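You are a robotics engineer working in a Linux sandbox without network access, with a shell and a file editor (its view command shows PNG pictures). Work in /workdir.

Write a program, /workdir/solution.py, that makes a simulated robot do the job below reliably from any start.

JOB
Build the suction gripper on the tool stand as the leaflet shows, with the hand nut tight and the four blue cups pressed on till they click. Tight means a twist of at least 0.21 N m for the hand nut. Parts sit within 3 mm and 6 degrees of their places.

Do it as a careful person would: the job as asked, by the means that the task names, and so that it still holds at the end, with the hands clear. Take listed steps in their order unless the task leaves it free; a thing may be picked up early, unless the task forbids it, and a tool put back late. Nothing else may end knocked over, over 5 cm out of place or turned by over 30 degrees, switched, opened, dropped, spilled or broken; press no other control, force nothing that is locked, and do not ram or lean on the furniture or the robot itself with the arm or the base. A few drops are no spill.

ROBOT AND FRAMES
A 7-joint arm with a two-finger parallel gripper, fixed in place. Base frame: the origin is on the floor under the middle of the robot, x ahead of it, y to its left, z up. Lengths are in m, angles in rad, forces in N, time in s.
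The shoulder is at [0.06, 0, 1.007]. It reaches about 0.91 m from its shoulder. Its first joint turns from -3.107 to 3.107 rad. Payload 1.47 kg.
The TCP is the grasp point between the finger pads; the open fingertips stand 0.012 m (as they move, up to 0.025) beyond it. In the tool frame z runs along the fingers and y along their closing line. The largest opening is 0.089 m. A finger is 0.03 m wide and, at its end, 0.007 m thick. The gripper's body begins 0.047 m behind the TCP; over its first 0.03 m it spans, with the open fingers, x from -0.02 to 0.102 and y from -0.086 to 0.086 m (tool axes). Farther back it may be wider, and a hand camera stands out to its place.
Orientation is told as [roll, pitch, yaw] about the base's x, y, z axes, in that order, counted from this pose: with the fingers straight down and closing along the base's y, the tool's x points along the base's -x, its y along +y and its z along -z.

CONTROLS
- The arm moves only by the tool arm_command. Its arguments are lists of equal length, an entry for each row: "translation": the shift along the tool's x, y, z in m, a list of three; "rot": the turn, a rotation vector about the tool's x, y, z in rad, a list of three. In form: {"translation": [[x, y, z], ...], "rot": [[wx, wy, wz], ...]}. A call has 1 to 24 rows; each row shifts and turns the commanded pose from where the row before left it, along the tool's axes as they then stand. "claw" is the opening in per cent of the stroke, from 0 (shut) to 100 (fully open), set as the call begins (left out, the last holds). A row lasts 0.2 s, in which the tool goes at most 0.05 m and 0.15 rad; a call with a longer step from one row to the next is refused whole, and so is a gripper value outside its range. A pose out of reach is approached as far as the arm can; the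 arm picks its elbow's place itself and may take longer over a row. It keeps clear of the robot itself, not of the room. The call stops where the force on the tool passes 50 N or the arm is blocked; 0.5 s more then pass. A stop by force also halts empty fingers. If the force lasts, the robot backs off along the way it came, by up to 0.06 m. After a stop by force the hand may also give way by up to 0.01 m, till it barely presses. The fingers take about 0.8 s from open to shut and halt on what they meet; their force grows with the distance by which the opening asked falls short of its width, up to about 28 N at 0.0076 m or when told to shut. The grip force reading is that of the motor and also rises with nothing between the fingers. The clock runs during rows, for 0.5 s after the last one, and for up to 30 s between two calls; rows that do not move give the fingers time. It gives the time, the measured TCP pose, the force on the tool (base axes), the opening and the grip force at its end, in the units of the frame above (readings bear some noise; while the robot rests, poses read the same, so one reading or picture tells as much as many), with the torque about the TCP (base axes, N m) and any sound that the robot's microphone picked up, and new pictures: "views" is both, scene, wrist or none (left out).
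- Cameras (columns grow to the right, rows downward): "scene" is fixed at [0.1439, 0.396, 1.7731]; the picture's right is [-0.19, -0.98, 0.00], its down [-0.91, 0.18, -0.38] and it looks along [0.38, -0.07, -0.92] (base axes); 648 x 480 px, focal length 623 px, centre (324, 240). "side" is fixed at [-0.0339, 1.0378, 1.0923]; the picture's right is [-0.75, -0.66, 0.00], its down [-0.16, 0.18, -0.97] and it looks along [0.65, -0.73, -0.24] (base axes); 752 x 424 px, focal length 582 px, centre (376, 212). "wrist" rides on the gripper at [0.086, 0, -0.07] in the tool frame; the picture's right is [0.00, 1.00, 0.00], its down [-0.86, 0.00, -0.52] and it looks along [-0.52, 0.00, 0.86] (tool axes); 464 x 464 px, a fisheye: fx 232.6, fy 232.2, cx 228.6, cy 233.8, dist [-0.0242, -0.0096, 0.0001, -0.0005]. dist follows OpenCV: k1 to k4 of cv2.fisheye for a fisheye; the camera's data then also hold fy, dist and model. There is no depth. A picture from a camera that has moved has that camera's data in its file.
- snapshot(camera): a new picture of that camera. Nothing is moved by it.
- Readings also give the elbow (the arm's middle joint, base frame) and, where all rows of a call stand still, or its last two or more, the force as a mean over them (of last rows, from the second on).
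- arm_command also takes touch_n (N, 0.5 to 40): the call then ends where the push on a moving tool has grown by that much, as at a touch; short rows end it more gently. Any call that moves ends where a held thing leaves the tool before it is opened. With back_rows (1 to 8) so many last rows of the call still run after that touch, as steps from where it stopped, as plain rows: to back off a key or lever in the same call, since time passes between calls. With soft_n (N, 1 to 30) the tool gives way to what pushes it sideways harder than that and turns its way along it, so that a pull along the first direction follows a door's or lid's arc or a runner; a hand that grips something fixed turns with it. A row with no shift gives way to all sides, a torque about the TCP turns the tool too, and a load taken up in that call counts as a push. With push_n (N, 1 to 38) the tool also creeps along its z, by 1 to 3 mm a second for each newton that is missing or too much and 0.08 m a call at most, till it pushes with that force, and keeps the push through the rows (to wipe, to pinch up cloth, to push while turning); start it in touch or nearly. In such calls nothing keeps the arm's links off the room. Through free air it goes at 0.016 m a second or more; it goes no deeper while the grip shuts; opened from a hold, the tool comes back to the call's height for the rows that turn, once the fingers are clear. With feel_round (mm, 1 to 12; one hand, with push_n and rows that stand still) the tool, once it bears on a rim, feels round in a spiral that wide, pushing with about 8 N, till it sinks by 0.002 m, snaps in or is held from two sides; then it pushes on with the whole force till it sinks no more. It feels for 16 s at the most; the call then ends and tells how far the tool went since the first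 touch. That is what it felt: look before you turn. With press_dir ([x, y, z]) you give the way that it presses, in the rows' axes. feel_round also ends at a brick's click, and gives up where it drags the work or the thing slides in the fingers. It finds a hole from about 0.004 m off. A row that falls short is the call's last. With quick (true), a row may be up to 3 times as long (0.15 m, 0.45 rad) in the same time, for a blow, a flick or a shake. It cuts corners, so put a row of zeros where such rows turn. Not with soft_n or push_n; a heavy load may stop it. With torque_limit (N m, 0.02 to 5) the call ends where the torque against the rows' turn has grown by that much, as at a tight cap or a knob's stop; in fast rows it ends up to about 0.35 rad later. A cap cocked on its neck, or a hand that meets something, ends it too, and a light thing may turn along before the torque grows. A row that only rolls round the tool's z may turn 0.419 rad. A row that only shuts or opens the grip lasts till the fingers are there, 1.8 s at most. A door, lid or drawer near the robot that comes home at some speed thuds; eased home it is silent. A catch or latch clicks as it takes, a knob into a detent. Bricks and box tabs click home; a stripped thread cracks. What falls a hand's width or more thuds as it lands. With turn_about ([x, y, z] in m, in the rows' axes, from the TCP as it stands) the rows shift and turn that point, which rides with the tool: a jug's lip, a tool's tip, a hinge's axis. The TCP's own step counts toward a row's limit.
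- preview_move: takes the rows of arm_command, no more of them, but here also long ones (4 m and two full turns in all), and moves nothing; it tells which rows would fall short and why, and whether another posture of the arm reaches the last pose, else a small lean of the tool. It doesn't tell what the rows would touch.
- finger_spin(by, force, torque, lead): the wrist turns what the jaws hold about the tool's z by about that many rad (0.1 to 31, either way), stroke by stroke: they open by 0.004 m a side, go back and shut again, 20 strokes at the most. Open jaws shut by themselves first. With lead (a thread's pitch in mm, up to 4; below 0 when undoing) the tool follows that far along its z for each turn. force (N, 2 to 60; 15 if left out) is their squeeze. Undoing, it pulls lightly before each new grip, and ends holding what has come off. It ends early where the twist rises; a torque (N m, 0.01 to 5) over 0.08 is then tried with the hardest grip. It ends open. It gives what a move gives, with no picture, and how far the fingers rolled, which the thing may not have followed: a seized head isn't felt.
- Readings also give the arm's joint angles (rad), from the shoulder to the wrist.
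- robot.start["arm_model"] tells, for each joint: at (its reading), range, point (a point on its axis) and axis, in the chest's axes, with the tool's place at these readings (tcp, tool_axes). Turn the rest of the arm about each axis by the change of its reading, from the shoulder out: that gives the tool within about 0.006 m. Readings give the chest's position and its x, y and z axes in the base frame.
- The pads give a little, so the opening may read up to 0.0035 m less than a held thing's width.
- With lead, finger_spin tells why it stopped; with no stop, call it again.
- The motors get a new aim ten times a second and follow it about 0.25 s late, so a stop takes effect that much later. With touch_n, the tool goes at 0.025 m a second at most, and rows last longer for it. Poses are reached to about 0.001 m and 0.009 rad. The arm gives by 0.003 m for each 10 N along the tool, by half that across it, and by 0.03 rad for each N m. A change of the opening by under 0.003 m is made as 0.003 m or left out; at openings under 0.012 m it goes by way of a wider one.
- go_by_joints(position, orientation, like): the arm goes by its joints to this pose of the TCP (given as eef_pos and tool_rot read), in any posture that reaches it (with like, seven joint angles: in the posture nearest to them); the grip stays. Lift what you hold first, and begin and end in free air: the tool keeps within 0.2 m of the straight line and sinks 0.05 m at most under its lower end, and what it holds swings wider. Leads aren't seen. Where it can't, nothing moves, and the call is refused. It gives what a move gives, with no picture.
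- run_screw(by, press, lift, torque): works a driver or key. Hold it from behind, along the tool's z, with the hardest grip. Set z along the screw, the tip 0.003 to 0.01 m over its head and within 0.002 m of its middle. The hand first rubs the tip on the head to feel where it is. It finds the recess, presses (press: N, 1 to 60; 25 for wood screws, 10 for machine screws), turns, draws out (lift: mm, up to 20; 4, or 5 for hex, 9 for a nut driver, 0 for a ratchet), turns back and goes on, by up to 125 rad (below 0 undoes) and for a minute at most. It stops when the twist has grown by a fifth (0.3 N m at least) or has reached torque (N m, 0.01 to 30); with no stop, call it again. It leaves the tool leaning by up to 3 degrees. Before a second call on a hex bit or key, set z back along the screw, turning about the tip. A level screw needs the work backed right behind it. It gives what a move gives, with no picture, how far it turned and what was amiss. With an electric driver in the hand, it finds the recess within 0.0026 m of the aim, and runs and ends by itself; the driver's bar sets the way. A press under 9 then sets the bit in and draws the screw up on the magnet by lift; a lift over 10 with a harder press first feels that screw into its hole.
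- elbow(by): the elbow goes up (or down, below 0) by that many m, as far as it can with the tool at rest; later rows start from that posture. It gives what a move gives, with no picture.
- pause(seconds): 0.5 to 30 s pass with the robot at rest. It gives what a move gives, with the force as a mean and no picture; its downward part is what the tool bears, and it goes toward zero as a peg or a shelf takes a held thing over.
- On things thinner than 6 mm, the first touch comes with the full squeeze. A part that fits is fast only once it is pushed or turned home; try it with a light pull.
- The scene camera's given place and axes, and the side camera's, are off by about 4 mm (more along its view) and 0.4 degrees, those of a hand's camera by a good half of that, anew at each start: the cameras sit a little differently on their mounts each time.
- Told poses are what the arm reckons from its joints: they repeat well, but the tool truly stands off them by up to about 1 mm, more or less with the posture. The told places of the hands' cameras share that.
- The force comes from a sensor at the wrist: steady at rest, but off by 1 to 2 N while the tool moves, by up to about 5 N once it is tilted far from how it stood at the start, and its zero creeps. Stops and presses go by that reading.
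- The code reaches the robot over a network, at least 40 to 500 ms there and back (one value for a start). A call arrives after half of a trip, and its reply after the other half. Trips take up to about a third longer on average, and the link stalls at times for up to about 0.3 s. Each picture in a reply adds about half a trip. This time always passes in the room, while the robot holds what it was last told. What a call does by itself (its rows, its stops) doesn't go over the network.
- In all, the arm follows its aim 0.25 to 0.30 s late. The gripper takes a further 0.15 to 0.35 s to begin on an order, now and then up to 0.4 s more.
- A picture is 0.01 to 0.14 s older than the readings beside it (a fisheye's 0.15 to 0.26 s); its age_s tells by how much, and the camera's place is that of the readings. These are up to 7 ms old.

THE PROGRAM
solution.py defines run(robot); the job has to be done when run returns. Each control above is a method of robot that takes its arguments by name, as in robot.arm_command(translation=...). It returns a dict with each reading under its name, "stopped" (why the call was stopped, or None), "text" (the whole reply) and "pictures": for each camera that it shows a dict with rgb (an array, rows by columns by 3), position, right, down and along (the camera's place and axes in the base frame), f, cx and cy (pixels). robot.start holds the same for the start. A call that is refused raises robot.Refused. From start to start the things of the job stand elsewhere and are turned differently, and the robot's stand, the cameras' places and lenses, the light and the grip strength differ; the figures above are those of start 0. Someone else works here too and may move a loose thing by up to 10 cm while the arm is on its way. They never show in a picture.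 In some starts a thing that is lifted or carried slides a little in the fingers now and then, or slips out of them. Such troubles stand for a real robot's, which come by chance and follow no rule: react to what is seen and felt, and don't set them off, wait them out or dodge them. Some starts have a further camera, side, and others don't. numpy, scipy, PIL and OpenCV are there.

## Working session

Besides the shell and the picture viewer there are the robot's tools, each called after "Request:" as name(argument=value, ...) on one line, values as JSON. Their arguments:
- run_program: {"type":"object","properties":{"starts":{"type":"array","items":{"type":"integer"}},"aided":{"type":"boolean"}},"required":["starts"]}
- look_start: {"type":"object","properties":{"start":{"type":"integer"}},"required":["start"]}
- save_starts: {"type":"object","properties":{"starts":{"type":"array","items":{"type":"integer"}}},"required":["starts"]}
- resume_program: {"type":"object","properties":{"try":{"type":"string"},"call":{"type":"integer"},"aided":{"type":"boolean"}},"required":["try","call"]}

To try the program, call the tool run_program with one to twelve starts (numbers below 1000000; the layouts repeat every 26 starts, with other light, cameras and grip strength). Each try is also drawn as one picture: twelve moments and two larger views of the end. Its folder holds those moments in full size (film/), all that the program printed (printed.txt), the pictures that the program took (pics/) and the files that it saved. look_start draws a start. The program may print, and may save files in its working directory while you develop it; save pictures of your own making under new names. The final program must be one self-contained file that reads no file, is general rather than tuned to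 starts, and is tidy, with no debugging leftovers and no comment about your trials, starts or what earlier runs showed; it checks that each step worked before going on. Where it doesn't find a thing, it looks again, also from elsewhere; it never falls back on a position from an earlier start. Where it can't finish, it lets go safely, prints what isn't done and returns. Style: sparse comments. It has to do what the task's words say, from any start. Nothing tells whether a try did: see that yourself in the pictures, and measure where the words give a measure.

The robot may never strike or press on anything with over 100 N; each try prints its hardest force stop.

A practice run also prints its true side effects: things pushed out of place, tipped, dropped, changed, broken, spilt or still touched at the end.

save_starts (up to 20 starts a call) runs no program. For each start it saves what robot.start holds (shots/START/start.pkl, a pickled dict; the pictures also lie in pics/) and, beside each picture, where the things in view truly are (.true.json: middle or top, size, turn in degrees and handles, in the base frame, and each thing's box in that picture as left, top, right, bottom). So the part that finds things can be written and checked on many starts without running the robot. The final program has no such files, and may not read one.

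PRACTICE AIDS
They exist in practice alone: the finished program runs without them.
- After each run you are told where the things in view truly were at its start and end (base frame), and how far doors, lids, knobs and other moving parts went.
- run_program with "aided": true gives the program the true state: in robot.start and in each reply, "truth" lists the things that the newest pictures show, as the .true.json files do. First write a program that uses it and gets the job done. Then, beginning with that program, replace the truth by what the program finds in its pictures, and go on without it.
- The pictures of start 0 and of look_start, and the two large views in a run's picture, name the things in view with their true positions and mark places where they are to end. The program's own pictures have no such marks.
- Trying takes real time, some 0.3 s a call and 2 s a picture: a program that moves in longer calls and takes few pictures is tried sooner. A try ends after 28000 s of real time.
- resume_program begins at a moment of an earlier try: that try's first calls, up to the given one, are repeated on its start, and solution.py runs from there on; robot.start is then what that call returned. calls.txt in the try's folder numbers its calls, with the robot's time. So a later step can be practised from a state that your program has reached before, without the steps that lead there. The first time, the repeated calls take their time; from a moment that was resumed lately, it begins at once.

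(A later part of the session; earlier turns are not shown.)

View /workdir/tmp/a.png

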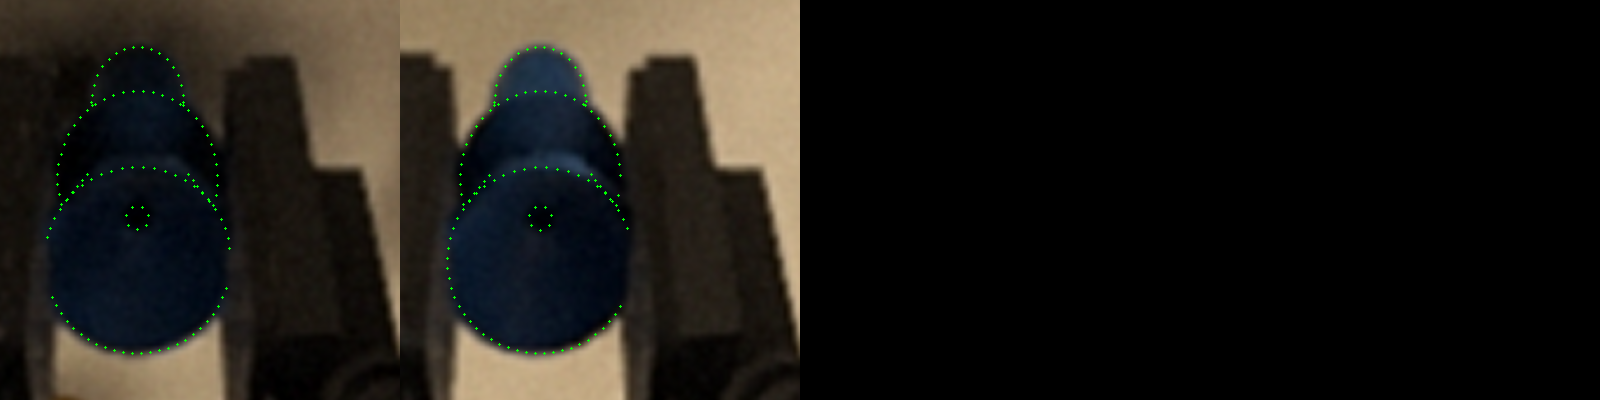

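```bash
cd /workdir && wc -l src/*.py && cat src/a_geom.py src/b_shapes.py
```

```text
   80 src/a_geom.py
  224 src/b_shapes.py
  375 src/c_vision.py
  148 src/d_arm.py
   67 src/dbg.py
  157 src/e_plan.py
  203 src/f_bench.py
  353 src/g_job.py
 1607 total
"""Builds the suction gripper: manifold, four stems, retainer, hand nut, four cups."""
import functools

import cv2
import numpy as np
from scipy.spatial.transform import Rotation

MM = 1e-3
UP = np.array([0.0, 0.0, 1.0])
QUARTER = np.pi / 2


def turn(vector):
    return Rotation.from_rotvec(vector).as_matrix()


def turn_vector(R):
    return Rotation.from_matrix(R).as_rotvec()


def yawed(angle):
    return turn(UP * angle)


def wrap(angle, period=2 * np.pi):
    return (angle + period / 2) % period - period / 2


def length(v):
    return np.linalg.norm(v, axis=-1)


def unit(v):
    return v / (length(v)[..., None] + 1e-12)


def flat(angle):
    return np.array([np.cos(angle), np.sin(angle), 0.0])


def turn_between(a, b):
    axis = np.cross(a, b)
    return turn(unit(axis) * np.arctan2(length(axis), a @ b))


class Pose:
    def __init__(self, p=(0, 0, 0), R=None):
        self.p = np.array(p, float)
        self.R = np.eye(3) if R is None else np.array(R, float)

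    def __mul__(self, other):
        return Pose(self(other.p), self.R @ other.R)

    def __call__(self, points):
        return np.asarray(points) @ self.R.T + self.p

    def inv(self):
        return Pose(-self.p @ self.R, self.R.T)

    def local(self, points):
        return (points - self.p) @ self.R

    def shifted(self, by):
        return Pose(self.p + by, self.R)

    def turned(self, R, about):
        return Pose(about + R @ (self.p - about), R @ self.R)

    @property
    def axis(self):
        return self.R[:, 2]

    @property
    def yaw(self):
        return np.arctan2(self.R[1, 0], self.R[0, 0])

    @property
    def lean(self):
        return np.arccos(np.clip(self.R[2, 2], -1, 1))

# ---------------------------------------------------------------- shapes (tables in mm, origin at the bottom centre)
# A shape has edges (rows of a point and its tangent), convex pieces for its silhouette and a cloud for clearance.

def ring(r, z, centre=(0, 0), step=1.6, start=0.0, span=2 * np.pi):
    n = max(3, int(min(r * span / step, 80)))
    a = start + (np.arange(n) + 0.5) * span / n
    points = np.column_stack([centre[0] + r * np.cos(a), centre[1] + r * np.sin(a), np.full(n, z)])
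    return np.hstack([points * MM, np.column_stack([-np.sin(a), np.cos(a), np.zeros(n)])])


def line(a, b, step=2.5):
    a, b = np.array(a, float), np.array(b, float)
    n = max(2, int(length(b - a) / step))
    points = a + (b - a) * (np.arange(n)[:, None] + 0.5) / n
    return np.hstack([points * MM, np.tile(unit(b - a), (n, 1))])


def fourfold(edges):
    turns = [yawed(k * QUARTER).T for k in range(4)]
    return np.vstack([np.hstack([edges[:, :3] @ R, edges[:, 3:] @ R]) for R in turns])


def lattice(*axes):
    return np.stack(np.meshgrid(*axes, indexing="ij"), -1).reshape(-1, len(axes))


class Round:
    """A turned part. outer and bore list (radius, height)."""

    def __init__(self, name, colour, outer, rings, bore=((-1, 0), (-1, 100)), extra=(), walls=None):
        self.name, self.colour = name, colour
        self.outer, self.bore = np.array(outer, float), np.array(bore, float)
        self.radius, self.height = self.outer.max(0) * MM
        self.middle, self.size = UP * self.height / 2, np.hypot(self.radius, self.height / 2)
        self.fixed = np.vstack([ring(r, z) for r, z in rings] + list(extra))
        bands = [(a, b) for a, b in zip(outer, outer[1:]) if b[1] - a[1] > 1]
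        self.walls = walls or [(a, b) for a, b in bands if b[1] - a[1] > 3]
        self.pieces = np.array([np.vstack([ring(r, z, step=r * 0.39)[:, :3] for r, z in band]) for band in bands])
        heights = np.union1d(np.arange(0, self.height / MM, 4), self.outer[:, 1])
        self.cloud = np.vstack([ring(np.interp(z, *self.outer.T[::-1]), z, step=4)[:, :3] for z in heights])

    def distance(self, points):
        r, z = np.hypot(points[:, 0], points[:, 1]), points[:, 2]
        return np.maximum(r - np.interp(z / MM, *self.outer.T[::-1]) * MM, np.maximum(-z, z - self.height))

    def inside(self, points, margin=0.3):
        r, z = np.hypot(points[..., 0], points[..., 1]) / MM, points[..., 2] / MM
        return ((r < np.interp(z, *self.outer.T[::-1]) - margin) & (r > np.interp(z, *self.bore.T[::-1]) + margin)
                & (z > margin) & (z < self.height / MM - margin))

    def edges(self, eye):
        rows = [self.fixed]
        away, bearing = np.hypot(eye[0], eye[1]) / MM + 1e-9, np.arctan2(eye[1], eye[0])
        for (r0, z0), (r1, z1) in self.walls:
            grazing = (r0 + (r1 - r0) * (eye[2] / MM - z0) / (z1 - z0)) / away
            if abs(grazing) < 0.95:
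                for side in (-1, 1):
                    out = flat(bearing + side * np.arccos(grazing))
                    rows.append(line(out * r0 + UP * z0, out * r1 + UP * z1, 1.6))
        return np.vstack(rows)


class Cross:
    """A four-armed plate with a hole near the end of each arm."""

    def __init__(self, name, colour, height, hole, centre_edges):
        self.name, self.colour, self.hole = name, colour, hole
        self.radius, self.height = 64 * MM, height * MM
        self.middle, self.size = UP * self.height / 2, np.hypot(self.radius, self.height / 2)
        rims = [np.vstack([line((22, 13, z), (57, 13, z)), line((22, -13, z), (57, -13, z)),
                           line((63, -7, z), (63, 7, z)), line((20.5, 14, z), (14, 20.5, z)),
                           ring(6, z, (57, 7), 2.5, 0, QUARTER), ring(6, z, (57, -7), 2.5, -QUARTER, QUARTER)])
                for z in (height, 0)]
        self.fixed = np.vstack([fourfold(np.vstack([*rims, ring(hole, height, (50, 0), 2)])), centre_edges])
        bar = lattice([-62, 0, 62], [-13, 13], [0, height]) * MM
        self.pieces = np.array([bar, bar[:, [1, 0, 2]]])
        bar = lattice(np.arange(-63, 64, 4.5), np.arange(-13, 14, 6.5), [0, height]) * MM
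        self.cloud = np.vstack([bar, bar[:, [1, 0, 2]]])
        self.distance = Boxes(name, colour, [(-63, 63, -13, 13, 0, height), (-13, 13, -63, 63, 0, height)]).distance

    def inside(self, points, margin=0.3):
        xy, z = np.abs(points[..., :2]) / MM, points[..., 2] / MM
        along, across = xy.max(-1), xy.min(-1)
        arm = np.hypot(np.maximum(along - 57, 0), np.maximum(across - 7, 0)) < 6 - margin
        solid = (arm | (along + across < 34.5 - margin)) & (np.hypot(along - 50, across) > self.hole + margin)
        return solid & (np.hypot(along, across) > 6 + margin) & (z > margin) & (z < self.height / MM - margin)

    def edges(self, eye):
        return self.fixed


class Boxes:
    """A union of boxes, each given as x, y and z ranges."""

    def __init__(self, name, colour, boxes, spacing=None):
        self.name, self.colour = name, colour
        spans = np.array(boxes, float).reshape(-1, 3, 2) * MM
        self.centres, self.halves = spans.mean(2), np.ptp(spans, axis=2) / 2
        self.middle = (spans[:, :, 0].min(0) + spans[:, :, 1].max(0)) / 2
        self.radius = self.size = length(spans[:, :, 1].max(0) - self.middle)
        self.pieces = self.centres[:, None] + self.halves[:, None] * lattice(*[[-1, 0, 1]] * 3)
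        if spacing:
            self.cloud = np.vstack([lattice(*[np.linspace(*s, int(np.ptp(s) / MM / spacing) + 2) for s in box[:2]],
                                            box[2, 1:]) for box in spans])

    def distance(self, points):
        gaps = np.abs(points[..., None, :] - self.centres) - self.halves
        return (length(np.maximum(gaps, 0)) + np.minimum(gaps.max(-1), 0)).min(-1)

    def inside(self, points, margin=0.3):
        return self.distance(points) < -margin * MM


class Squeezed:
    """A soft part, narrowed along its y by the jaws."""

    def __init__(self, shape, ratio):
        self.shape, self.scale = shape, np.array([1, ratio, 1])
        self.name, self.middle, self.size = shape.name, shape.middle, shape.size

    def inside(self, points, margin=0.3):
        return self.shape.inside(points / self.scale, margin)

    def edges(self, eye):
        edges = self.shape.edges(eye / self.scale)
        return np.hstack([edges[:, :3] * self.scale, unit(edges[:, 3:] * self.scale)])


class Group:
    """Things that move as one. Its own frame is the base frame."""
    name = "group"

    def __init__(self, things):
        self.things = things
        cloud = np.vstack([thing.cloud for thing in things])
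        self.middle = (cloud.min(0) + cloud.max(0)) / 2
        self.size = length(cloud - self.middle).max()

    def inside(self, points, margin=0.3):
        return np.any([shape.inside(pose.local(points), margin) for shape, pose in self.things], axis=0)

    def edges(self, eye):
        parts = [(shape.edges(pose.local(eye)), pose) for shape, pose in self.things]
        return np.vstack([np.hstack([pose(edges[:, :3]), edges[:, 3:] @ pose.R.T]) for edges, pose in parts])


class Thing:
    """A shape at a pose."""

    def __init__(self, shape, pose):
        self.shape, self.pose = shape, pose

    def __iter__(self):
        return iter((self.shape, self.pose))

    @property
    def middle(self):
        return self.pose(self.shape.middle)

    @property
    def cloud(self):
        return self.pose(self.shape.cloud)


class Leaflet:
    """A sheet that leans back on a prop. Its origin is the middle of its lower edge, x points away from the reader."""
    name, colour = "leaflet", "any"

    def __init__(self):
        self.blue = self.on_sheet([(19, 116), (68, 121), (28, 90), (79, 94), (149, 107), (149, 33), (114, 69),
                                   (184, 69), (-16, 132), (-72, 99), (-38, 102), (-65, 80), (-31, 84)])
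        self.red = self.on_sheet([(149, 87), (149, 52), (131, 69), (167, 69), (48, 68), (-152, 65), (147, 218)])
        self.blank = self.on_sheet([(120, 100), (180, 100), (120, 35), (180, 35), (-100, 70), (-5, 60), (45, 125)])
        strips = [self.on_sheet(lattice([u, u + 42], np.linspace(0, 297, 8))) for u in range(-210, 210, 42)]
        self.pieces = np.array(strips)
        prop = lattice(np.arange(12, 200, 12), [-210, 210], np.arange(0, 265, 12))
        self.cloud = np.vstack([self.on_sheet(lattice(np.arange(-210, 211, 12), np.arange(0, 301, 12))),
                                prop[prop[:, 2] < 1.97 * prop[:, 0]] * MM])

    @staticmethod
    def on_sheet(spots):
        return np.array(spots) @ np.array([[0, -1, 0], [np.sin(0.47), 0, np.cos(0.47)]]) * MM


def tip_reach(width):
    """How far the fingertips stand beyond the TCP at this opening."""
    return np.sqrt(0.055 ** 2 - (width / 2 - 0.0089) ** 2) - 0.030


@functools.lru_cache(maxsize=None)
def hand_shape(width):
    w, tip = width / 2 / MM, tip_reach(width) / MM
    boxes = [(-45, 45, -58, 58, -290, -80), (20, 104, -22, 22, -115, -50), (-21, 21, -56, 56, -80, -46),
             (-18, 18, -w - 47, w + 47, -90, tip - 61)]
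    for side in (-1, 1):
        for half, thick, lo, hi in ((15.5, 7, 19, 0), (16, 12, 42, 18), (18, 17, 56, 41), (18, 29, 66, 51)):
            boxes.append((-half, half, *sorted((side * w, side * (w + thick))), tip - lo, tip - hi))
    return Boxes("hand", "dark", boxes)


STEM = Round("stem", "brass",
             [(4.75, 0), (4.75, 14), (9.35, 14.01), (9.35, 17.8), (5.78, 17.81), (5.78, 50.3), (3.95, 50.31),
              (3.95, 57.2), (3, 58.6)],
             [(4.45, 0.3), (9.35, 14), (9.5, 17.8), (5.65, 50.3), (3.5, 57.8), (1.6, 58.6)])
CUP = Round("cup", "blue", [(8.65, 0), (8.65, 10.5), (13.8, 14.4), (10.5, 19.5), (14.8, 27)],
            [(8.55, 0), (13.8, 14.4), (14.8, 27), (1.9, 19.5)], bore=[(1.9, 0), (1.9, 19.5), (14.8, 27.1)])
NUT = Round("nut", "dark", [(15.1, 0), (15.1, 17.5), (14.4, 18.6)], [(15, 0), (14.5, 18.4), (4.9, 18.6)],
            bore=[(4.9, 0), (4.9, 19)])
MANIFOLD = Cross("manifold", "grey", 19.8, 5.7, fourfold(line((9.75, -9, 19.8), (9.75, 9, 19.8), 2)))
RETAINER = Cross("retainer", "red", 4.6, 6.9, ring(5.9, 4.6, step=2))
STAND = Round("stand", "dark",
              [(50, 0), (50, 6.2), (31.7, 6.21), (31.7, 15.5), (20, 15.51), (20, 26.5), (22.5, 28.5), (22.5, 31.5),
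               (19.6, 34.5), (9.5, 34.51), (9.5, 52.5), (4.95, 52.51), (4.95, 76.5), (4.2, 77.3)],
              [(49.8, 1), (50.15, 6.2), (31.75, 15.5), (4.2, 77)], walls=[((4.95, 55), (4.95, 74))],
              extra=[fourfold(ring(5.6, 9.5, (29.1, 29.1), 2.5))])
TRAY = Boxes("tray", "grey", [(-87, 87, -104, 104, 0, 5), (51, 87, -104, 104, 0, 19)], spacing=6)
POST = Boxes("post", "grey", [(-30, 30, -30, 30, 0, 4), (-19, 19, -19, 19, 0, 16), (-4, 4, -4, 4, 0, 22)], spacing=5)
LEAFLET = Leaflet()

TABLE = 0.74
SEAT, POST_TOP = 35 * MM, 16 * MM
SPIGOT, COLLAR, SOCKET, HOLE_CIRCLE = 14.6 * MM, 4.0 * MM, 8 * MM, 50 * MM
```

```bash
cd /workdir && cat src/c_vision.py
```

```text
# ---------------------------------------------------------------- pictures

def ramp(values, low, high):
    return np.clip((values - low) / (high - low), 0, 1)


def paint(canvas, outlines, value):
    for outline in outlines:
        hull = cv2.convexHull(np.rint(np.clip(outline, -2000, 2000) * 16).astype(np.int32))
        cv2.fillConvexPoly(canvas, hull, value, cv2.LINE_8, 4)


def grown(mask, by):
    return cv2.dilate(mask, cv2.getStructuringElement(cv2.MORPH_ELLIPSE, (2 * by + 1, 2 * by + 1)))


class View:
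    """A picture of the hand's camera. trim holds the corrections of the camera's place, turn and centre."""

    def __init__(self, picture, hand, width, trim, tone=None):
        self.rgb = picture["rgb"].astype(np.float32)
        self.focal = np.array([picture["f"], picture["fy"]])
        self.told_centre = np.array([picture["cx"], picture["cy"]])
        self.dist = picture["dist"]
        u, _, v = np.linalg.svd(np.column_stack([picture["right"], picture["down"], picture["along"]]))
        self.told = Pose(picture["position"], u @ v)
        self.hand, self.width = hand, width
        self.retrim(trim)
        self.grid = lattice(*map(np.arange, self.rgb.shape[:2]))[:, ::-1].reshape(*self.rgb.shape[:2], 2)
        fingers = np.zeros(self.rgb.shape[:2], np.uint8)
        paint(fingers, self.pixels(hand(hand_shape(width).pieces[2:])), 1)
        body = self.grid[..., 1] > self.pixels(hand([0.021, 0.056, -0.046]))[1] - 12
        self.clear = self.in_frame(self.grid) & (grown(fingers, 3) == 0) & ~body
        self.sort_colours(tone)

    def retrim(self, trim):
        self.camera = self.told * Pose(trim[:3], turn(trim[3:6]))
        self.centre = self.told_centre + trim[6:]

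    def sort_colours(self, tone):
        """Rates each pixel for each colour against the table's tone, which is sought from the one given."""
        red, green, blue = np.moveaxis(np.log(cv2.GaussianBlur(self.rgb, (0, 0), 0.6) + 6), -1, 0)
        hues = np.dstack([red - green, blue - green])
        smooth = cv2.GaussianBlur(hues, (0, 0), 1.3)
        samples = smooth[self.clear][::7]
        self.tone = np.median(samples, axis=0) if tone is None else tone
        for span in (0.1, 0.06, 0.05):
            near = samples[length(samples - self.tone) < span]
            self.tone = np.median(near, axis=0) if len(near) > 300 else self.tone
        bare = (length(smooth - self.tone) < 0.06) & self.clear
        level = np.median(green[bare]) if bare.any() else np.median(green)
        bare &= np.abs(green - level) < 0.5
        blurred = [cv2.blur(cv2.blur(np.float32(a), (61, 61)), (61, 61)) for a in (bare * (green - level), bare)]
        light = green - level - blurred[0] / (blurred[1] + 0.02)
        warm, cold = np.moveaxis(hues - self.tone, -1, 0)
        neutral = ramp(cold - warm, 0.7, 0.45) * ramp(warm, 0.45, 0.25) * ramp(cold, -0.4, -0.2)
        self.colours = {"blue": ramp(cold - warm, 0.45, 0.85), "red": ramp(warm + 0.5 * np.minimum(cold, 0), 0.3, 0.7),
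                        "brass": ramp(-cold, 0.2, 0.55) * ramp(warm, 0.9, 0.65),
                        "dark": ramp(-light, 0.35, 0.9) * neutral,
                        "grey": ramp((smooth - self.tone) @ [-0.5, 1], 0.03, 0.11) * ramp(light, -1.3, -0.9) * neutral,
                        "bare": bare}
        self.colours = {name: np.float32(rating) for name, rating in self.colours.items()}

    def bend(self, angle):
        return 1 + np.polyval([*self.dist[::-1], 0], angle ** 2)

    def pixels(self, points):
        q = self.camera.local(points)
        r = np.hypot(q[..., 0], q[..., 1]) + 1e-12
        angle = np.minimum(np.arctan2(r, q[..., 2]), 1.5)
        return q[..., :2] * (angle * self.bend(angle) / r)[..., None] * self.focal + self.centre

    def onto(self, pixels, height):
        """Where the rays of these pixels come down to that height."""
        offsets = (pixels - self.centre) / self.focal
        angle = bent = length(offsets) + 1e-9
        for _ in range(5):
            angle = bent / self.bend(angle)
        rays = np.concatenate([offsets * (np.sin(angle) / bent)[..., None], np.cos(angle)[..., None]], -1)
        rays = rays @ self.camera.R.T
        return self.camera.p + rays * ((height - self.camera.p[2]) / np.minimum(rays[..., 2], -0.05))[..., None]

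    def in_frame(self, pixels):
        size = np.array(self.rgb.shape[1::-1])
        return ((pixels > 3) & (pixels < size - 4)).all(-1) & (length(pixels - self.centre) < 1.03 * self.focal[0])

    def sample(self, pixels, image, how=cv2.INTER_LINEAR):
        spots = pixels.reshape(-1, 2).astype(np.float32)
        padded = np.resize(spots, (len(spots) // 512 + 1, 512, 2))
        values = cv2.remap(np.float32(image), padded, None, how)
        return values.reshape((-1,) + image.shape[2:])[:len(spots)].reshape(pixels.shape[:-1] + image.shape[2:])

    def usable(self, known, colour):
        """The pixels that neither the hand nor a known thing of a like colour covers."""
        covered = np.zeros(self.clear.shape, np.uint8)
        for shape, pose in known:
            if shape.colour in ("any", colour) or (colour == "grey" and shape.colour == "dark"):
                paint(covered, self.pixels(pose(shape.pieces)), 1)
        return self.clear & (grown(covered, 2) == 0)

    def blobs(self, colour, usable):
        """The middle and the area of each patch of a colour."""
        patches = np.uint8((self.colours[colour] > 0.55) & usable)
        _, _, stats, middles = cv2.connectedComponentsWithStats(patches)
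        return middles[1:], stats[1:, cv2.CC_STAT_AREA]

    def overlap(self, shape, pose, shifts, usable):
        """At each shift of the pose: how well the colour fills just the silhouette, and how much of that shows."""
        middle = pose(shape.middle)
        spots, at = self.pixels(middle + shifts), self.pixels(middle)
        if not self.in_frame(at):
            return np.zeros(len(shifts)), np.zeros(len(shifts))
        fineness = self.focal[0] / length(middle - self.camera.p) * MM
        zoom = np.clip(35 * MM / shape.radius, 0.25, 1.2) / fineness
        outlines = (self.pixels(pose(shape.pieces)) - at) * zoom
        half = np.ceil(np.abs(outlines).max((0, 1))).astype(int) + 5
        stencil = np.zeros(2 * half[::-1] + 1, np.uint8)
        paint(stencil, outlines + half, 1)
        rim = grown(stencil, 4) - stencil
        if shape is STAND:  # only its base is dark
            paint(stencil, outlines[1:] + half, 0)
        if shape is MANIFOLD:  # its sides mirror the table
            stencil[:] = 0
            paint(stencil, outlines[:, 1::2] + half, 1)
        reach = np.ceil(np.abs(spots - at).max(0) * zoom).astype(int) + 1
        warp = np.column_stack([np.eye(2) * zoom, half + reach - at * zoom])
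        shown, filled = [cv2.warpAffine(np.float32(image), warp, tuple(map(int, 2 * (half + reach) + 1)))
                         for image in (usable, usable * self.colours[shape.colour])]
        places = (spots - at) * zoom + reach
        sums = [self.sample(places, cv2.matchTemplate(image, np.float32(mask), cv2.TM_CCORR)) / mask.sum()
                for mask in (stencil, rim) for image in (filled, shown)]
        return sums[0] / (sums[1] + 0.02) - sums[2] / (sums[3] + 0.02), sums[1] * min(fineness, 1.0) ** 2

    def hidden(self, points, solids):
        """Which of the points lie behind one of the (shape, pose) pairs."""
        rays = unit(self.camera.p - points)
        ranges = length(self.camera.p - points)
        hit = np.zeros(len(points), bool)
        for shape, pose in solids:
            size = shape.size
            offsets = pose(shape.middle) - points
            nearest = (offsets * rays).sum(1)
            close = ~hit & (length(offsets - rays * nearest[:, None]) < size) & (nearest > -size)
            if not close.any():
                continue
            first = np.maximum(nearest[close] - size, 0.8 * MM)
            last = np.minimum(nearest + size, ranges - 0.035)[close]
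            steps = first[:, None] + (last - first)[:, None] * np.linspace(0, 1, 70) ** 1.5
            samples = points[close, None] + rays[close, None] * steps[..., None]
            margin = -0.8 if shape.name == "hand" else 0.3
            hit[close] = shape.inside(pose.local(samples), margin).any(1) & (last > first)
        return hit

    def outline(self, shape, pose, others=()):
        """The shape's edges that this picture shows."""
        edges = shape.edges(pose.local(self.camera.p))
        edges = edges[self.in_frame(self.pixels(pose(edges[:, :3])))]
        return edges[~self.hidden(pose(edges[:, :3]), [(shape, pose), (hand_shape(self.width), self.hand), *others])]

    def measure(self, edges, pose, reach):
        """For each model edge: its point, the image normal, pixels per metre across it, the miss and a weight."""
        points = pose(edges[:, :3])
        pixels = self.pixels(points)
        slopes = np.stack([self.pixels(points + d * 1e-4) - pixels for d in np.eye(3)], -1) / 1e-4
        along = unit(np.einsum("nij,nj->ni", slopes, edges[:, 3:] @ pose.R.T))
        normal = along[:, ::-1] * [1, -1]
        steps = np.arange(-reach - 1.5, reach + 1.51, 0.25)
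        lines = pixels[:, None] + steps[:, None] * normal[:, None]
        profile = sum(self.sample(lines + k * along[:, None], self.rgb, cv2.INTER_CUBIC) for k in (-0.8, 0, 0.8)) / 3
        contrast = length(profile[:, 6:] - profile[:, :-6]) * np.sqrt(140 / (profile[:, 3:-3].mean(2) + 40))
        before, peak, after, steps = contrast[:, :-2], contrast[:, 1:-1], contrast[:, 2:], steps[4:-4]
        merit = np.where((peak >= before) & (peak > after), peak, 0) ** 0.7 * np.exp(-0.5 * (steps / reach) ** 2)
        at = np.arange(len(edges)), merit.argmax(1)
        curve = np.minimum(before[at] - 2 * peak[at] + after[at], -1e-6)
        miss = np.clip(steps[at[1]] + 0.125 * (before[at] - after[at]) / curve, -reach - 1, reach + 1)
        weight = ramp(peak[at], 12, 52) * (merit[at] > 0)
        return points, normal, np.einsum("ni,nij->nj", normal, slopes), miss, weight


# ---------------------------------------------------------------- finding things

def resting_poses(shape):
    """The ways in which the shape can rest on a floor at height 0, with its middle over the origin."""
    if shape is STAND:
        turns = [np.eye(3)]
    elif shape is TRAY:
        turns = [yawed(a) for a in np.radians(np.arange(-20, 21, 4))]
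    elif isinstance(shape, Cross):
        turns = [yawed(a) for a in np.radians(np.arange(-45, 45, 7.5))]
    else:
        count, leans = {STEM: (30, [96]), CUP: (12, [83]), NUT: (6, [90])}[shape]
        turns = [np.eye(3)] + [turn([np.pi, 0, 0])] * (shape is CUP)
        turns += [yawed(2 * np.pi * k / count) @ turn([0, np.radians(lean), 0]) for lean in leans for k in range(count)]
    return [Pose(-R @ shape.middle * [1, 1, 0] - UP * (shape.pieces @ R[2]).min(), R) for R in turns]


def match(views, usable, shape, poses, seed, floor, heights):
    """The best score and pose of the shape near the seed; floor gives the usual height at a place."""
    span = 0.3 * shape.radius + 0.02
    offsets = np.linspace(-span, span, 33)
    shifts = lattice(offsets, offsets, heights)
    seed = np.array([*seed[:2], floor(seed)])
    best = (-1.0, None)
    for pose in poses:
        results = np.array([v.overlap(shape, pose.shifted(seed), shifts, u) for v, u in zip(views, usable)])
        scores, weights = results[:, 0], results[:, 1]
        total = (scores * weights).sum(0) / (weights.sum(0) + 0.03) - 0.06 * (shifts[:, 2] != 0)
        total -= 0.04 * (pose.lean > 0.1)
        if total.max() > best[0]:
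            best = (total.max(), pose.shifted(seed + shifts[total.argmax()]))
    return best


def spot(views, shape, known, floor, wanted, count=1, heights=(0.0,), least=0.4):
    """Up to count loose things of this shape, best first, at places where wanted(place) holds."""
    found, tried = [], []
    poses = resting_poses(shape)
    cover = cv2.contourArea(cv2.convexHull(np.float32(shape.pieces[..., :2].reshape(-1, 2))))
    for _ in range(2):
        usable = [view.usable(known + [(shape, pose) for _, pose in found], shape.colour) for view in views]
        results = []
        for view, mask in zip(views, usable):
            middles, areas = view.blobs(shape.colour, mask)
            seeds = view.onto(middles, TABLE + np.mean(heights) + min(shape.middle[2], 0.016))
            sizes = areas * (length(seeds - view.camera.p) / view.focal[0]) ** 2 / cover
            for seed, size in zip(seeds, sizes):
                if 0.1 < size < 12 and wanted(seed) and all(length(seed - other) > 0.01 for other in tried):
                    tried.append(seed)
                    results.append(match(views, usable, shape, poses, seed, floor, heights))
        for score, pose in sorted(results, key=lambda result: -result[0]):
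            if score > least and all(length(pose(shape.middle) - other(shape.middle)) > 0.02 for _, other in found):
                found.append((score, pose))
        if len(found) >= count:
            break
    found.sort(key=lambda result: -result[0])
    return found[:count]


def find_leaflet(views):
    """The leaflet's pose, from its blue and red drawings; None if they don't show."""
    layers = [cv2.GaussianBlur(np.dstack([v.colours["blue"], v.colours["red"], np.float32(v.clear)]), (0, 0), 1.5)
              for v in views]

    def rate(places):
        cos, sin = np.cos(places[:, 2:]), np.sin(places[:, 2:])
        total = 0
        for marks, mix in ((LEAFLET.blue, [1, 0]), (LEAFLET.red, [0, 0.6]), (LEAFLET.blank, [-1, -1])):
            x, y, z = marks.T
            points = np.stack([places[:, :1] + cos * x - sin * y, places[:, 1:2] + sin * x + cos * y,
                               TABLE + z + 0 * cos], -1)
            sums = sum(v.sample(v.pixels(points), layer).sum(1) for v, layer in zip(views, layers))
            total = total + sums[:, :2] @ mix / (sums[:, 2] + 3)
        return total

    places = []
    for view in views:
        middles, areas = view.blobs("blue", view.clear)
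        for mark in LEAFLET.blue[4:8]:
            for yaw in np.radians(np.arange(-45, 46, 3)):
                origins = view.onto(middles[areas > 12], TABLE + mark[2]) - yawed(yaw) @ mark
                places.append(origins * [1, 1, 0] + UP * yaw)
    places = np.vstack(places)
    if not len(places):
        return None
    for scale in (1.0, 0.4):
        places = places[rate(places).argmax()] + lattice(*[np.linspace(-1, 1, 7)] * 3) * [0.009, 0.009, 0.05] * scale
    scores = rate(places)
    x, y, yaw = places[scores.argmax()]
    return Pose([x, y, TABLE], yawed(yaw)) if scores.max() > 0.6 else None


def has_left(views, thing, others):
    """Whether the pictures show that the thing is no longer where it was."""
    solids = [other for other in others if other.shape is not LEAFLET]
    shifts = lattice([-0.002, 0, 0.002], [-0.002, 0, 0.002], [0])
    scores, weights = np.zeros((2, len(shifts)))
    for view in views:
        if view.in_frame(view.pixels(thing.middle)) and view.hidden(thing.cloud[::5] + UP * MM, solids).mean() < 0.3:
            score, weight = view.overlap(*thing, shifts, view.usable(others, thing.shape.colour))
            scores, weights = scores + score * weight, weights + weight
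    return weights.max() > 0.25 and (scores / (weights + 0.03)).max() < 0.27


# ---------------------------------------------------------------- measuring

def robust_step(rows, miss, weight, scale, stiffness, pull):
    """One weighted least-squares step with outliers played down; stiffness and pull are the prior's."""
    step = np.zeros(rows.shape[1])
    for widen in (2.5, 1.6, 1.2, 1, 1):
        w = weight / (1 + ((miss - rows @ step) / (scale * widen)) ** 2) ** 2 / 0.7 ** 2
        step = np.linalg.solve(rows.T @ (rows * w[:, None]) + stiffness, rows.T @ (w * miss) + stiffness @ pull)
    return step


def fit(views, shape, prior, spread, axes=np.eye(3), start=None, reach=5, others=()):
    """Moves the shape onto its edges in the pictures. spread is the prior's doubt in mm and degrees along axes.

    Returns the pose and the share of its edges that were met.
    """
    pose = start or prior
    spread = np.array(spread, float) * np.repeat([MM, np.pi / 180], 3)
    basis = np.kron(np.eye(2), axes)
    stiffness = basis @ np.diag(spread ** -2) @ basis.T
    for stage, span in enumerate(np.maximum(np.array([1, 0.8, 0.6, 0.4, 0.25, 0, 0]) * reach, 1.3)):
        if stage in (0, 4):
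            outlines = [(view, view.outline(shape, pose, others)) for view in views]
        measures = [view.measure(edges, pose, span) for view, edges in outlines if len(edges) >= 12]
        if not measures:
            return pose, 0.0
        points, _, slopes, miss, weight = map(np.concatenate, zip(*measures))
        middle = pose(shape.middle)
        rows = np.hstack([slopes, np.cross(points - middle, slopes)])
        pull = np.r_[prior(shape.middle) - middle, turn_vector(prior.R @ pose.R.T)]
        step = robust_step(rows, miss, weight, 0.45 * span, stiffness, pull)
        pose = pose.turned(turn(step[3:]), middle).shifted(step[:3])
    return pose, float(np.mean((np.abs(miss - rows @ step) < 0.8) & (weight > 0.1)))


def fit_held(view, shape, held, others):
    """The pose in the hand of a part that may have slid down, or swung round the pads, from held. None if unseen."""
    hand, pose = view.hand, view.hand * held
    across, pads = hand.R[:, 1], hand([0, 0, tip_reach(view.width) - 0.007])
    hangs = not isinstance(shape, Cross) and pose.lean < 0.2
    if shape is CUP:
        shape = Squeezed(CUP, min((view.width - 0.001) / (2 * CUP.radius), 1))

    def support(guess):
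        *_, miss, weight = view.measure(edges, guess, 1.5)
        return (np.sqrt(weight) * np.exp(-(miss / 0.8) ** 2)).sum()

    for _ in range(2):
        edges = view.outline(shape, pose)
        if len(edges) < 12:
            return None
        if not hangs:
            pose = max((pose.turned(turn(across * a), pads) for a in np.radians(np.arange(-40, 41, 2))), key=support)
        pose = max((pose.shifted(-UP * slide * MM) for slide in range(-6, 25 if hangs else 9)), key=support)
    spread = [0.15, 0.3, 2, 0.2, 0.3, 0.01] if hangs else [1, 0.3, 1.5, 0.5, 3, 0.5]
    pose, share = fit([view], shape, pose, spread, yawed(np.arctan2(across[0], -across[1])), reach=2.5, others=others)
    return hand.inv() * pose if share > 0.3 else None


def calibrate(views, stand):
    """Finds the camera's trim and the stand's pose together, from views of the stand and the fingers' symmetry."""
    doubt = np.r_[[20 * MM] * 2, 0.6 * MM, 0.2, [2.5 * MM] * 3, [0.005] * 3, 1.5, 1.5,
                  np.tile([0.35 * MM] * 3 + [0.0007] * 3, len(views))]
    state = np.zeros(len(doubt))

    def equations(view, own, edges, pose, span):
        points, normal, slopes, miss, weight = view.measure(edges, pose, span)
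        rows = np.zeros((len(miss), len(state)))
        if pose is not view.hand:
            rows[:, :3], rows[:, 3] = slopes, np.cross(points - pose.p, slopes)[:, 2]
        rows[:, 4:10] = rows[:, own] = -np.hstack(
            [slopes @ view.camera.R, np.cross(points - view.camera.p, slopes) @ view.camera.R])
        rows[:, 10:12] = normal
        return np.column_stack([rows, miss, weight])

    for span in (6, 5, 4, 3, 2, 1.5, 1.3, 1.3):
        pose = Pose(stand.p + state[:3], yawed(state[3]) @ stand.R)
        blocks = []
        for i, view in enumerate(views):
            own = slice(12 + 6 * i, 18 + 6 * i)
            view.retrim(state[4:12] + np.r_[state[own], 0, 0])
            blocks.append(equations(view, own, view.outline(STAND, pose), pose, span))
            w, tip = view.width / 2 / MM, tip_reach(view.width) / MM
            left, right = [equations(view, own, np.vstack([line((x, side * y, tip - 16), (x, side * y, tip - 2), 1)
                                                           for x, y in ((-15, w), (15, w + 6.3))]),
                                     view.hand, max(span, 3)) for side in (-1, 1)]
            blocks.append(np.column_stack([(left + right)[:, :-1] / 2, 3 * left[:, -1] * right[:, -1]]))
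        table = np.vstack(blocks)
        state += robust_step(table[:, :-2], table[:, -2], table[:, -1], 0.45 * span, np.diag(doubt ** -2), -state)
    return state[4:12], Pose(stand.p + state[:3], yawed(state[3]) @ stand.R)
```

```bash
cd /workdir && cat src/d_arm.py src/e_plan.py
```

```text
# ---------------------------------------------------------------- the arm

SHOULDER = np.array([0.06, 0.0, 1.007])
FINGERS_DOWN = np.diag([-1.0, 1.0, -1.0])
STROKE = 0.0887
LENS, LENS_PITCH = np.array([0.0855, 0.0, -0.0705]), 0.542


class Hitch(Exception):
    """A step went wrong in a way that a new attempt may mend."""


def bearing(p):
    return np.arctan2(p[1] - SHOULDER[1], p[0] - SHOULDER[0])


def reach(p):
    return length((p - SHOULDER)[:2])


def attitude(heading, tilt):
    """Tool axes with the camera on the side of heading and the fingers leaning that way by tilt."""
    x = flat(heading) * np.cos(tilt) + UP * np.sin(tilt)
    z = flat(heading) * np.sin(tilt) - UP * np.cos(tilt)
    return np.column_stack([x, np.cross(z, x), z])


def heading_of(hand):
    return np.arctan2(hand.R[1, 1], hand.R[0, 1]) + QUARTER


def swivel(hand):
    """How far the hand is turned from heading away from the robot."""
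    return wrap(heading_of(hand) - bearing(hand.p))


def slack(hand):
    """How far the arm is from being stretched, or folded up, at this pose."""
    to_wrist = hand.p - 0.247 * hand.axis - SHOULDER
    along = to_wrist @ hand.axis
    return min(0.6487 - np.hypot(along, length(to_wrist - along * hand.axis) - 0.076), length(to_wrist[:2]) - 0.17)


def between(a, b, share):
    """The pose that share of the way from a to b, turning the way that keeps the wrist within its range."""
    p = a.p + (b.p - a.p) * share
    first, last = [yawed(-heading_of(hand)) @ hand.R for hand in (a, b)]
    heading = bearing(p) + swivel(a) + (swivel(b) - swivel(a)) * share
    return Pose(p, yawed(heading) @ turn(turn_vector(last @ first.T) * share) @ first)


def eyeing(target, distance, heading, tilt):
    """The hand's pose that puts the target on the camera's axis."""
    R = attitude(heading, tilt)
    return Pose(target - R @ (LENS + distance * np.array([-np.sin(LENS_PITCH), 0, np.cos(LENS_PITCH)])), R)


class Arm:
    def __init__(self, robot):
        self.robot = robot
        self.trim, self.tone = np.zeros(8), None
        self.gripping = False
        self.read(robot.start)

    def read(self, reply):
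        self.reply = reply
        self.hand = Pose(reply["eef_pos"], Rotation.from_euler("xyz", reply["tool_rot"]).as_matrix() @ FINGERS_DOWN)
        self.force, self.twist = np.array(reply["contact_force"]), reply["torque"][2]
        self.width = reply["width"]
        return reply

    def rows(self, goals, step, swing):
        shifts, turns, at = [], [], self.hand
        for goal in goals:
            spin = turn_vector(at.R.T @ goal.R)
            count = max(1, int(np.ceil(max(length(goal.p - at.p) / step, length(spin) / swing))))
            for i in range(count):
                shifts.append(((goal.p - at.p) / count @ at.R @ turn(spin * i / count)).tolist())
                turns.append((spin / count).tolist())
            at = goal
        return shifts, turns

    def move(self, *goals, step=0.035, swing=0.13, rest=0, opening=None, **options):
        """Goes through the poses. Returns False if the robot ended the move early."""
        shifts, turns = self.rows(goals, step, swing)
        shifts, turns = shifts + [[0, 0, 0]] * rest, turns + [[0, 0, 0]] * rest
        if opening is not None:
            options["claw"] = float(np.clip(100 * opening / STROKE, 0, 100))
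            self.gripping = False
        for i in range(0, len(shifts), 24):
            stopped = self.read(self.robot.arm_command(translation=shifts[i:i + 24], rot=turns[i:i + 24],
                                                       **options))["stopped"]
            if stopped and self.gripping:
                self.read(self.robot.pause(seconds=0.6))
            if self.gripping and self.width < 0.005:
                raise Hitch("the part left the fingers")
            if stopped:
                return False
        return True

    def go(self, *goals, **options):
        if not self.move(*goals, **options):
            raise Hitch("the arm was stopped on its way")

    def shift(self, by, **options):
        self.go(self.hand.shifted(by), **options)

    def settle(self, goal, point=np.zeros(3)):
        """Takes out what is left of the way to the goal, best at that point of the tool. The arm goes in whole mm."""
        for _ in range(4):
            spin = turn_vector(goal.R @ self.hand.R.T)
            spin *= np.abs(spin).max() > 0.007
            turned = Pose(self.hand.p, turn(spin) @ self.hand.R)
            miss = goal(point) - turned(point)
            if np.abs(miss).max() < 0.6 * MM and not spin.any():
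                return
            self.go(turned.shifted(np.round(miss, 3)), step=0.01, swing=0.05, rest=1)
        if length(goal(point) - self.hand(point)) > 0.003:
            raise Hitch("the arm doesn't get there")

    def lower(self, depth, step, touch):
        """Goes straight down till it has gone that far or meets that force. Returns whether it met anything."""
        free, bottom = self.force[2], self.hand.p[2] - depth
        for _ in range(int(np.ceil(depth / (22 * step)))):
            down = self.hand.shifted(-UP * min(22 * step, self.hand.p[2] - bottom))
            if not self.move(down, step=step, touch_n=touch) or self.force[2] - free > touch:
                return True
        return False

    def open(self, opening):
        self.move(rest=1, opening=opening)

    def grip(self):
        self.move(rest=1, opening=0)
        self.gripping = self.width > 0.005

    def by_joints(self, goal):
        angles = Rotation.from_matrix(goal.R @ FINGERS_DOWN).as_euler("xyz")
        like = [float(bearing(goal.p)), 0.2, 0.0, 1.8, 0.0, 0.8, 0.0]
        self.read(self.robot.go_by_joints(position=goal.p.tolist(), orientation=angles.tolist(), like=like))

    def look(self):
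        view = View(self.robot.snapshot(camera="wrist")["pictures"]["wrist"], self.hand, self.width, self.trim,
                    self.tone)
        self.tone = view.tone if self.tone is None else self.tone
        return view


# ---------------------------------------------------------------- planning

ROOM = 0.02
SWIVELS = np.linspace(-1.8, 1.8, 19)
TILTS = np.array([0, 0.1, 0.2, 0.3, 0.45, 0.6])
STEEP_TILTS = np.array([0.9, 1.0, 1.08, 1.15])

# For each part: its width in the jaws, the height at which they pinch it, and the lowest that their tips may go.
GRIPS = {MANIFOLD: (0.026, 0.003, 0.003), RETAINER: (0.026, -0.0035, -0.0035), STEM: (0.012, 0.037, 0.022),
         NUT: (0.031, 0.014, 0.004), CUP: (0.030, 0.018, 0.004)}


def opening_for(shape):
    return GRIPS[shape][0] + 0.012


def lowest(shape, pose):
    return pose(shape.pieces)[..., 2].min()


def pitch_in_hand(held):
    """The tilt of the hand at which the held part stands upright."""
    return np.arctan2(held.axis[0], -held.axis[2])


class Obstacles:
    def __init__(self, things):
        self.things = things
        clouds = [thing.cloud for thing in things]
        self.points = np.vstack(clouds + [np.empty((0, 3))])
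        self.owners = np.repeat(np.arange(len(things)), [len(cloud) for cloud in clouds])

    def gaps(self, shape, pose, rises=(0.0,)):
        """The gap, up to ROOM, from each thing to the shape at this pose or raised above it."""
        gaps = np.full(len(self.things), ROOM)
        low, high = shape.pieces.min((0, 1)) - ROOM, shape.pieces.max((0, 1)) + ROOM
        for rise in rises:
            points = pose.shifted(UP * rise).local(self.points)
            near = ((points > low) & (points < high)).all(1)
            np.minimum.at(gaps, self.owners[near], shape.distance(points[near]))
        return gaps

    def cost(self, hand, opening):
        """How awkward it is for the hand to come straight down to this pose; infinite where it can't."""
        body = hand_shape(opening)
        spare = min(slack(hand), slack(hand.shifted(UP * 0.06)))
        if spare < 0.008 or abs(swivel(hand)) > 1.9 or hand(body.pieces[:4])[..., 2].min() < TABLE + 0.007:
            return np.inf
        gaps = self.gaps(body, hand, (0, 0.02, 0.045))
        if (gaps < 0.0015).any():
            return np.inf
        tilt = np.arccos(np.clip(-hand.axis[2], -1, 1))
        return (6 * (ramp(gaps, 0.013, 0) ** 2).sum() + 2 * ramp(spare, 0.03, 0.008) ** 2
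                + (0.1 + 1.5 * tilt ** 2) * swivel(hand) ** 2)

    def route(self, start, goal, width, load=None):
        """Poses that lead the hand, and what it holds, from start to goal as low as is safe."""
        riders = [(hand_shape(round(width, 3)), Pose())] + ([load] if load else [])

        def height(hand):
            return min(lowest(shape, hand * pose) for shape, pose in riders) - TABLE

        def room(hand):
            return min(height(hand), *(self.gaps(shape, hand * pose).min(initial=ROOM) for shape, pose in riders))

        ends = [(hand, room(hand), slack(hand)) for hand in (start, goal)]
        best = (np.inf, None)
        for pull, level in lattice([0, 0.04, 0.1, 0.18], [0.085, 0.115, 0.145, 0.2]):
            aloft = [hand.shifted(UP * max(level - height(hand), 0)
                                  - flat(bearing(hand.p)) * min(pull, max(reach(hand.p) - 0.45, 0)))
                     for hand in (start, goal)]
            path = []
            for a, b in zip([start, *aloft], [*aloft, goal]):
                spin = abs(swivel(b) - swivel(a)) + length(turn_vector(b.R @ a.R.T))
                count = int(np.ceil(max(length(b.p - a.p) / 0.03, spin / 0.2) - 1e-6))
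                path += [between(a, b, (i + 1) / count) for i in range(count)] + [b] * (count > 0)
            short = 0.0
            for hand in path[:-2]:
                needed = min(ROOM, *(gap + 0.3 * length(hand.p - end.p) for end, gap, _ in ends)) - 0.002
                short = max(short, needed - room(hand), min(0.006, *(spare for _, _, spare in ends)) - slack(hand))
            best = min(best, (short, path), key=lambda option: option[0])
            if short <= 0:
                break
        if best[0] > 0.012:
            raise Hitch("there is no free way")
        return best[1]


def grasps(part, floor, tilts):
    """The hand's poses that could take the part, which lies on a floor at that height."""
    shape, pose = part
    width, pinch, dip = GRIPS[shape]
    tip = tip_reach(width)
    pad, axis = np.array([0, 0, tip - 0.01]), pose.axis * np.sign(pose.axis[2])
    if isinstance(shape, Cross):
        pad = np.array([-0.015, 0, tip])
        ways = [(pose.R, k * QUARTER, pose(UP * pinch - flat(k * QUARTER) * 0.052)) for k in range(4)]
    elif axis[2] > 0.7:
        ways = [(turn_between(UP, axis), heading, pose(UP * pinch)) for heading in bearing(pose.p) + SWIVELS]
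    else:
        along = np.arctan2(pose.axis[1], pose.axis[0])
        ways = [(np.eye(3), heading, pose(UP * pinch)) for heading in (along, along + np.pi)]
    bottom = max(floor + 0.0015, pose.p[2] + dip if pose.lean < 0.5 else 0)
    for frame, heading, point in ways:
        for tilt in tilts:
            R = frame @ attitude(heading, tilt)
            hand = Pose(point - R @ pad, R)
            yield hand.shifted(UP * max(bottom - fingertips(hand, width), 0))


def fingertips(hand, width):
    """The height of the fingertips' lowest corner."""
    return hand(lattice([-0.015, 0.015], [-width / 2 - 0.01, width / 2 + 0.01], [tip_reach(width)]))[:, 2].min()


def placing(shape, held, place, heading, lean=0.0):
    """The hand's pose that sets the held part on the place, upright or leaning back by that angle."""
    R = attitude(heading, wrap(pitch_in_hand(held) + lean))
    part = Pose(R=R) * held
    foot = [*part(shape.middle)[:2], lowest(shape, part)] if lean else part.p
    return Pose(place - foot, R)


class Plan:
    """How a part is taken and where it is put."""

    def __init__(self, cost, part, grasp, place, heading, lean):
        self.cost, self.part, self.grasp = cost, part, grasp
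        self.place, self.heading, self.lean = place, heading, lean


def plan_move(part, floor, obstacles, places, headings, tilts, lean=0.0, later=None):
    """The best plan to put the part on one of the places, or None. later are the obstacles there, if others."""
    shape, opening = part.shape, opening_for(part.shape)
    liked = 0.3 if isinstance(shape, Cross) else 0.0
    options = sorted(((obstacles.cost(hand, opening), hand) for hand in grasps(part, floor, tilts)),
                     key=lambda option: option[0])
    best, tried = None, set()
    for cost, hand in options:
        held = hand.inv() * part.pose
        pitch = pitch_in_hand(held)
        if cost == np.inf or round(pitch, 2) in tried or not -0.62 < wrap(pitch + lean) < 1.2:
            continue
        tried.add(round(pitch, 2))
        cost += 3 * (np.arccos(np.clip(-hand.axis[2], -1, 1)) - liked) ** 2 + 3 * (wrap(pitch + lean) - liked) ** 2
        for place in places:
            for heading in headings(place, held):
                if best and cost >= best.cost:
                    break
                goal = placing(shape, held, place, heading, lean)
                drop = max(TABLE + 0.0015 - fingertips(goal, GRIPS[shape][0]), 0)
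                total = cost + 100 * drop + (later or obstacles).cost(goal.shifted(UP * drop), opening)
                if drop < 0.007 and total < (best.cost if best else np.inf):
                    best = Plan(total, part, hand, place, heading, lean)
    return best
```

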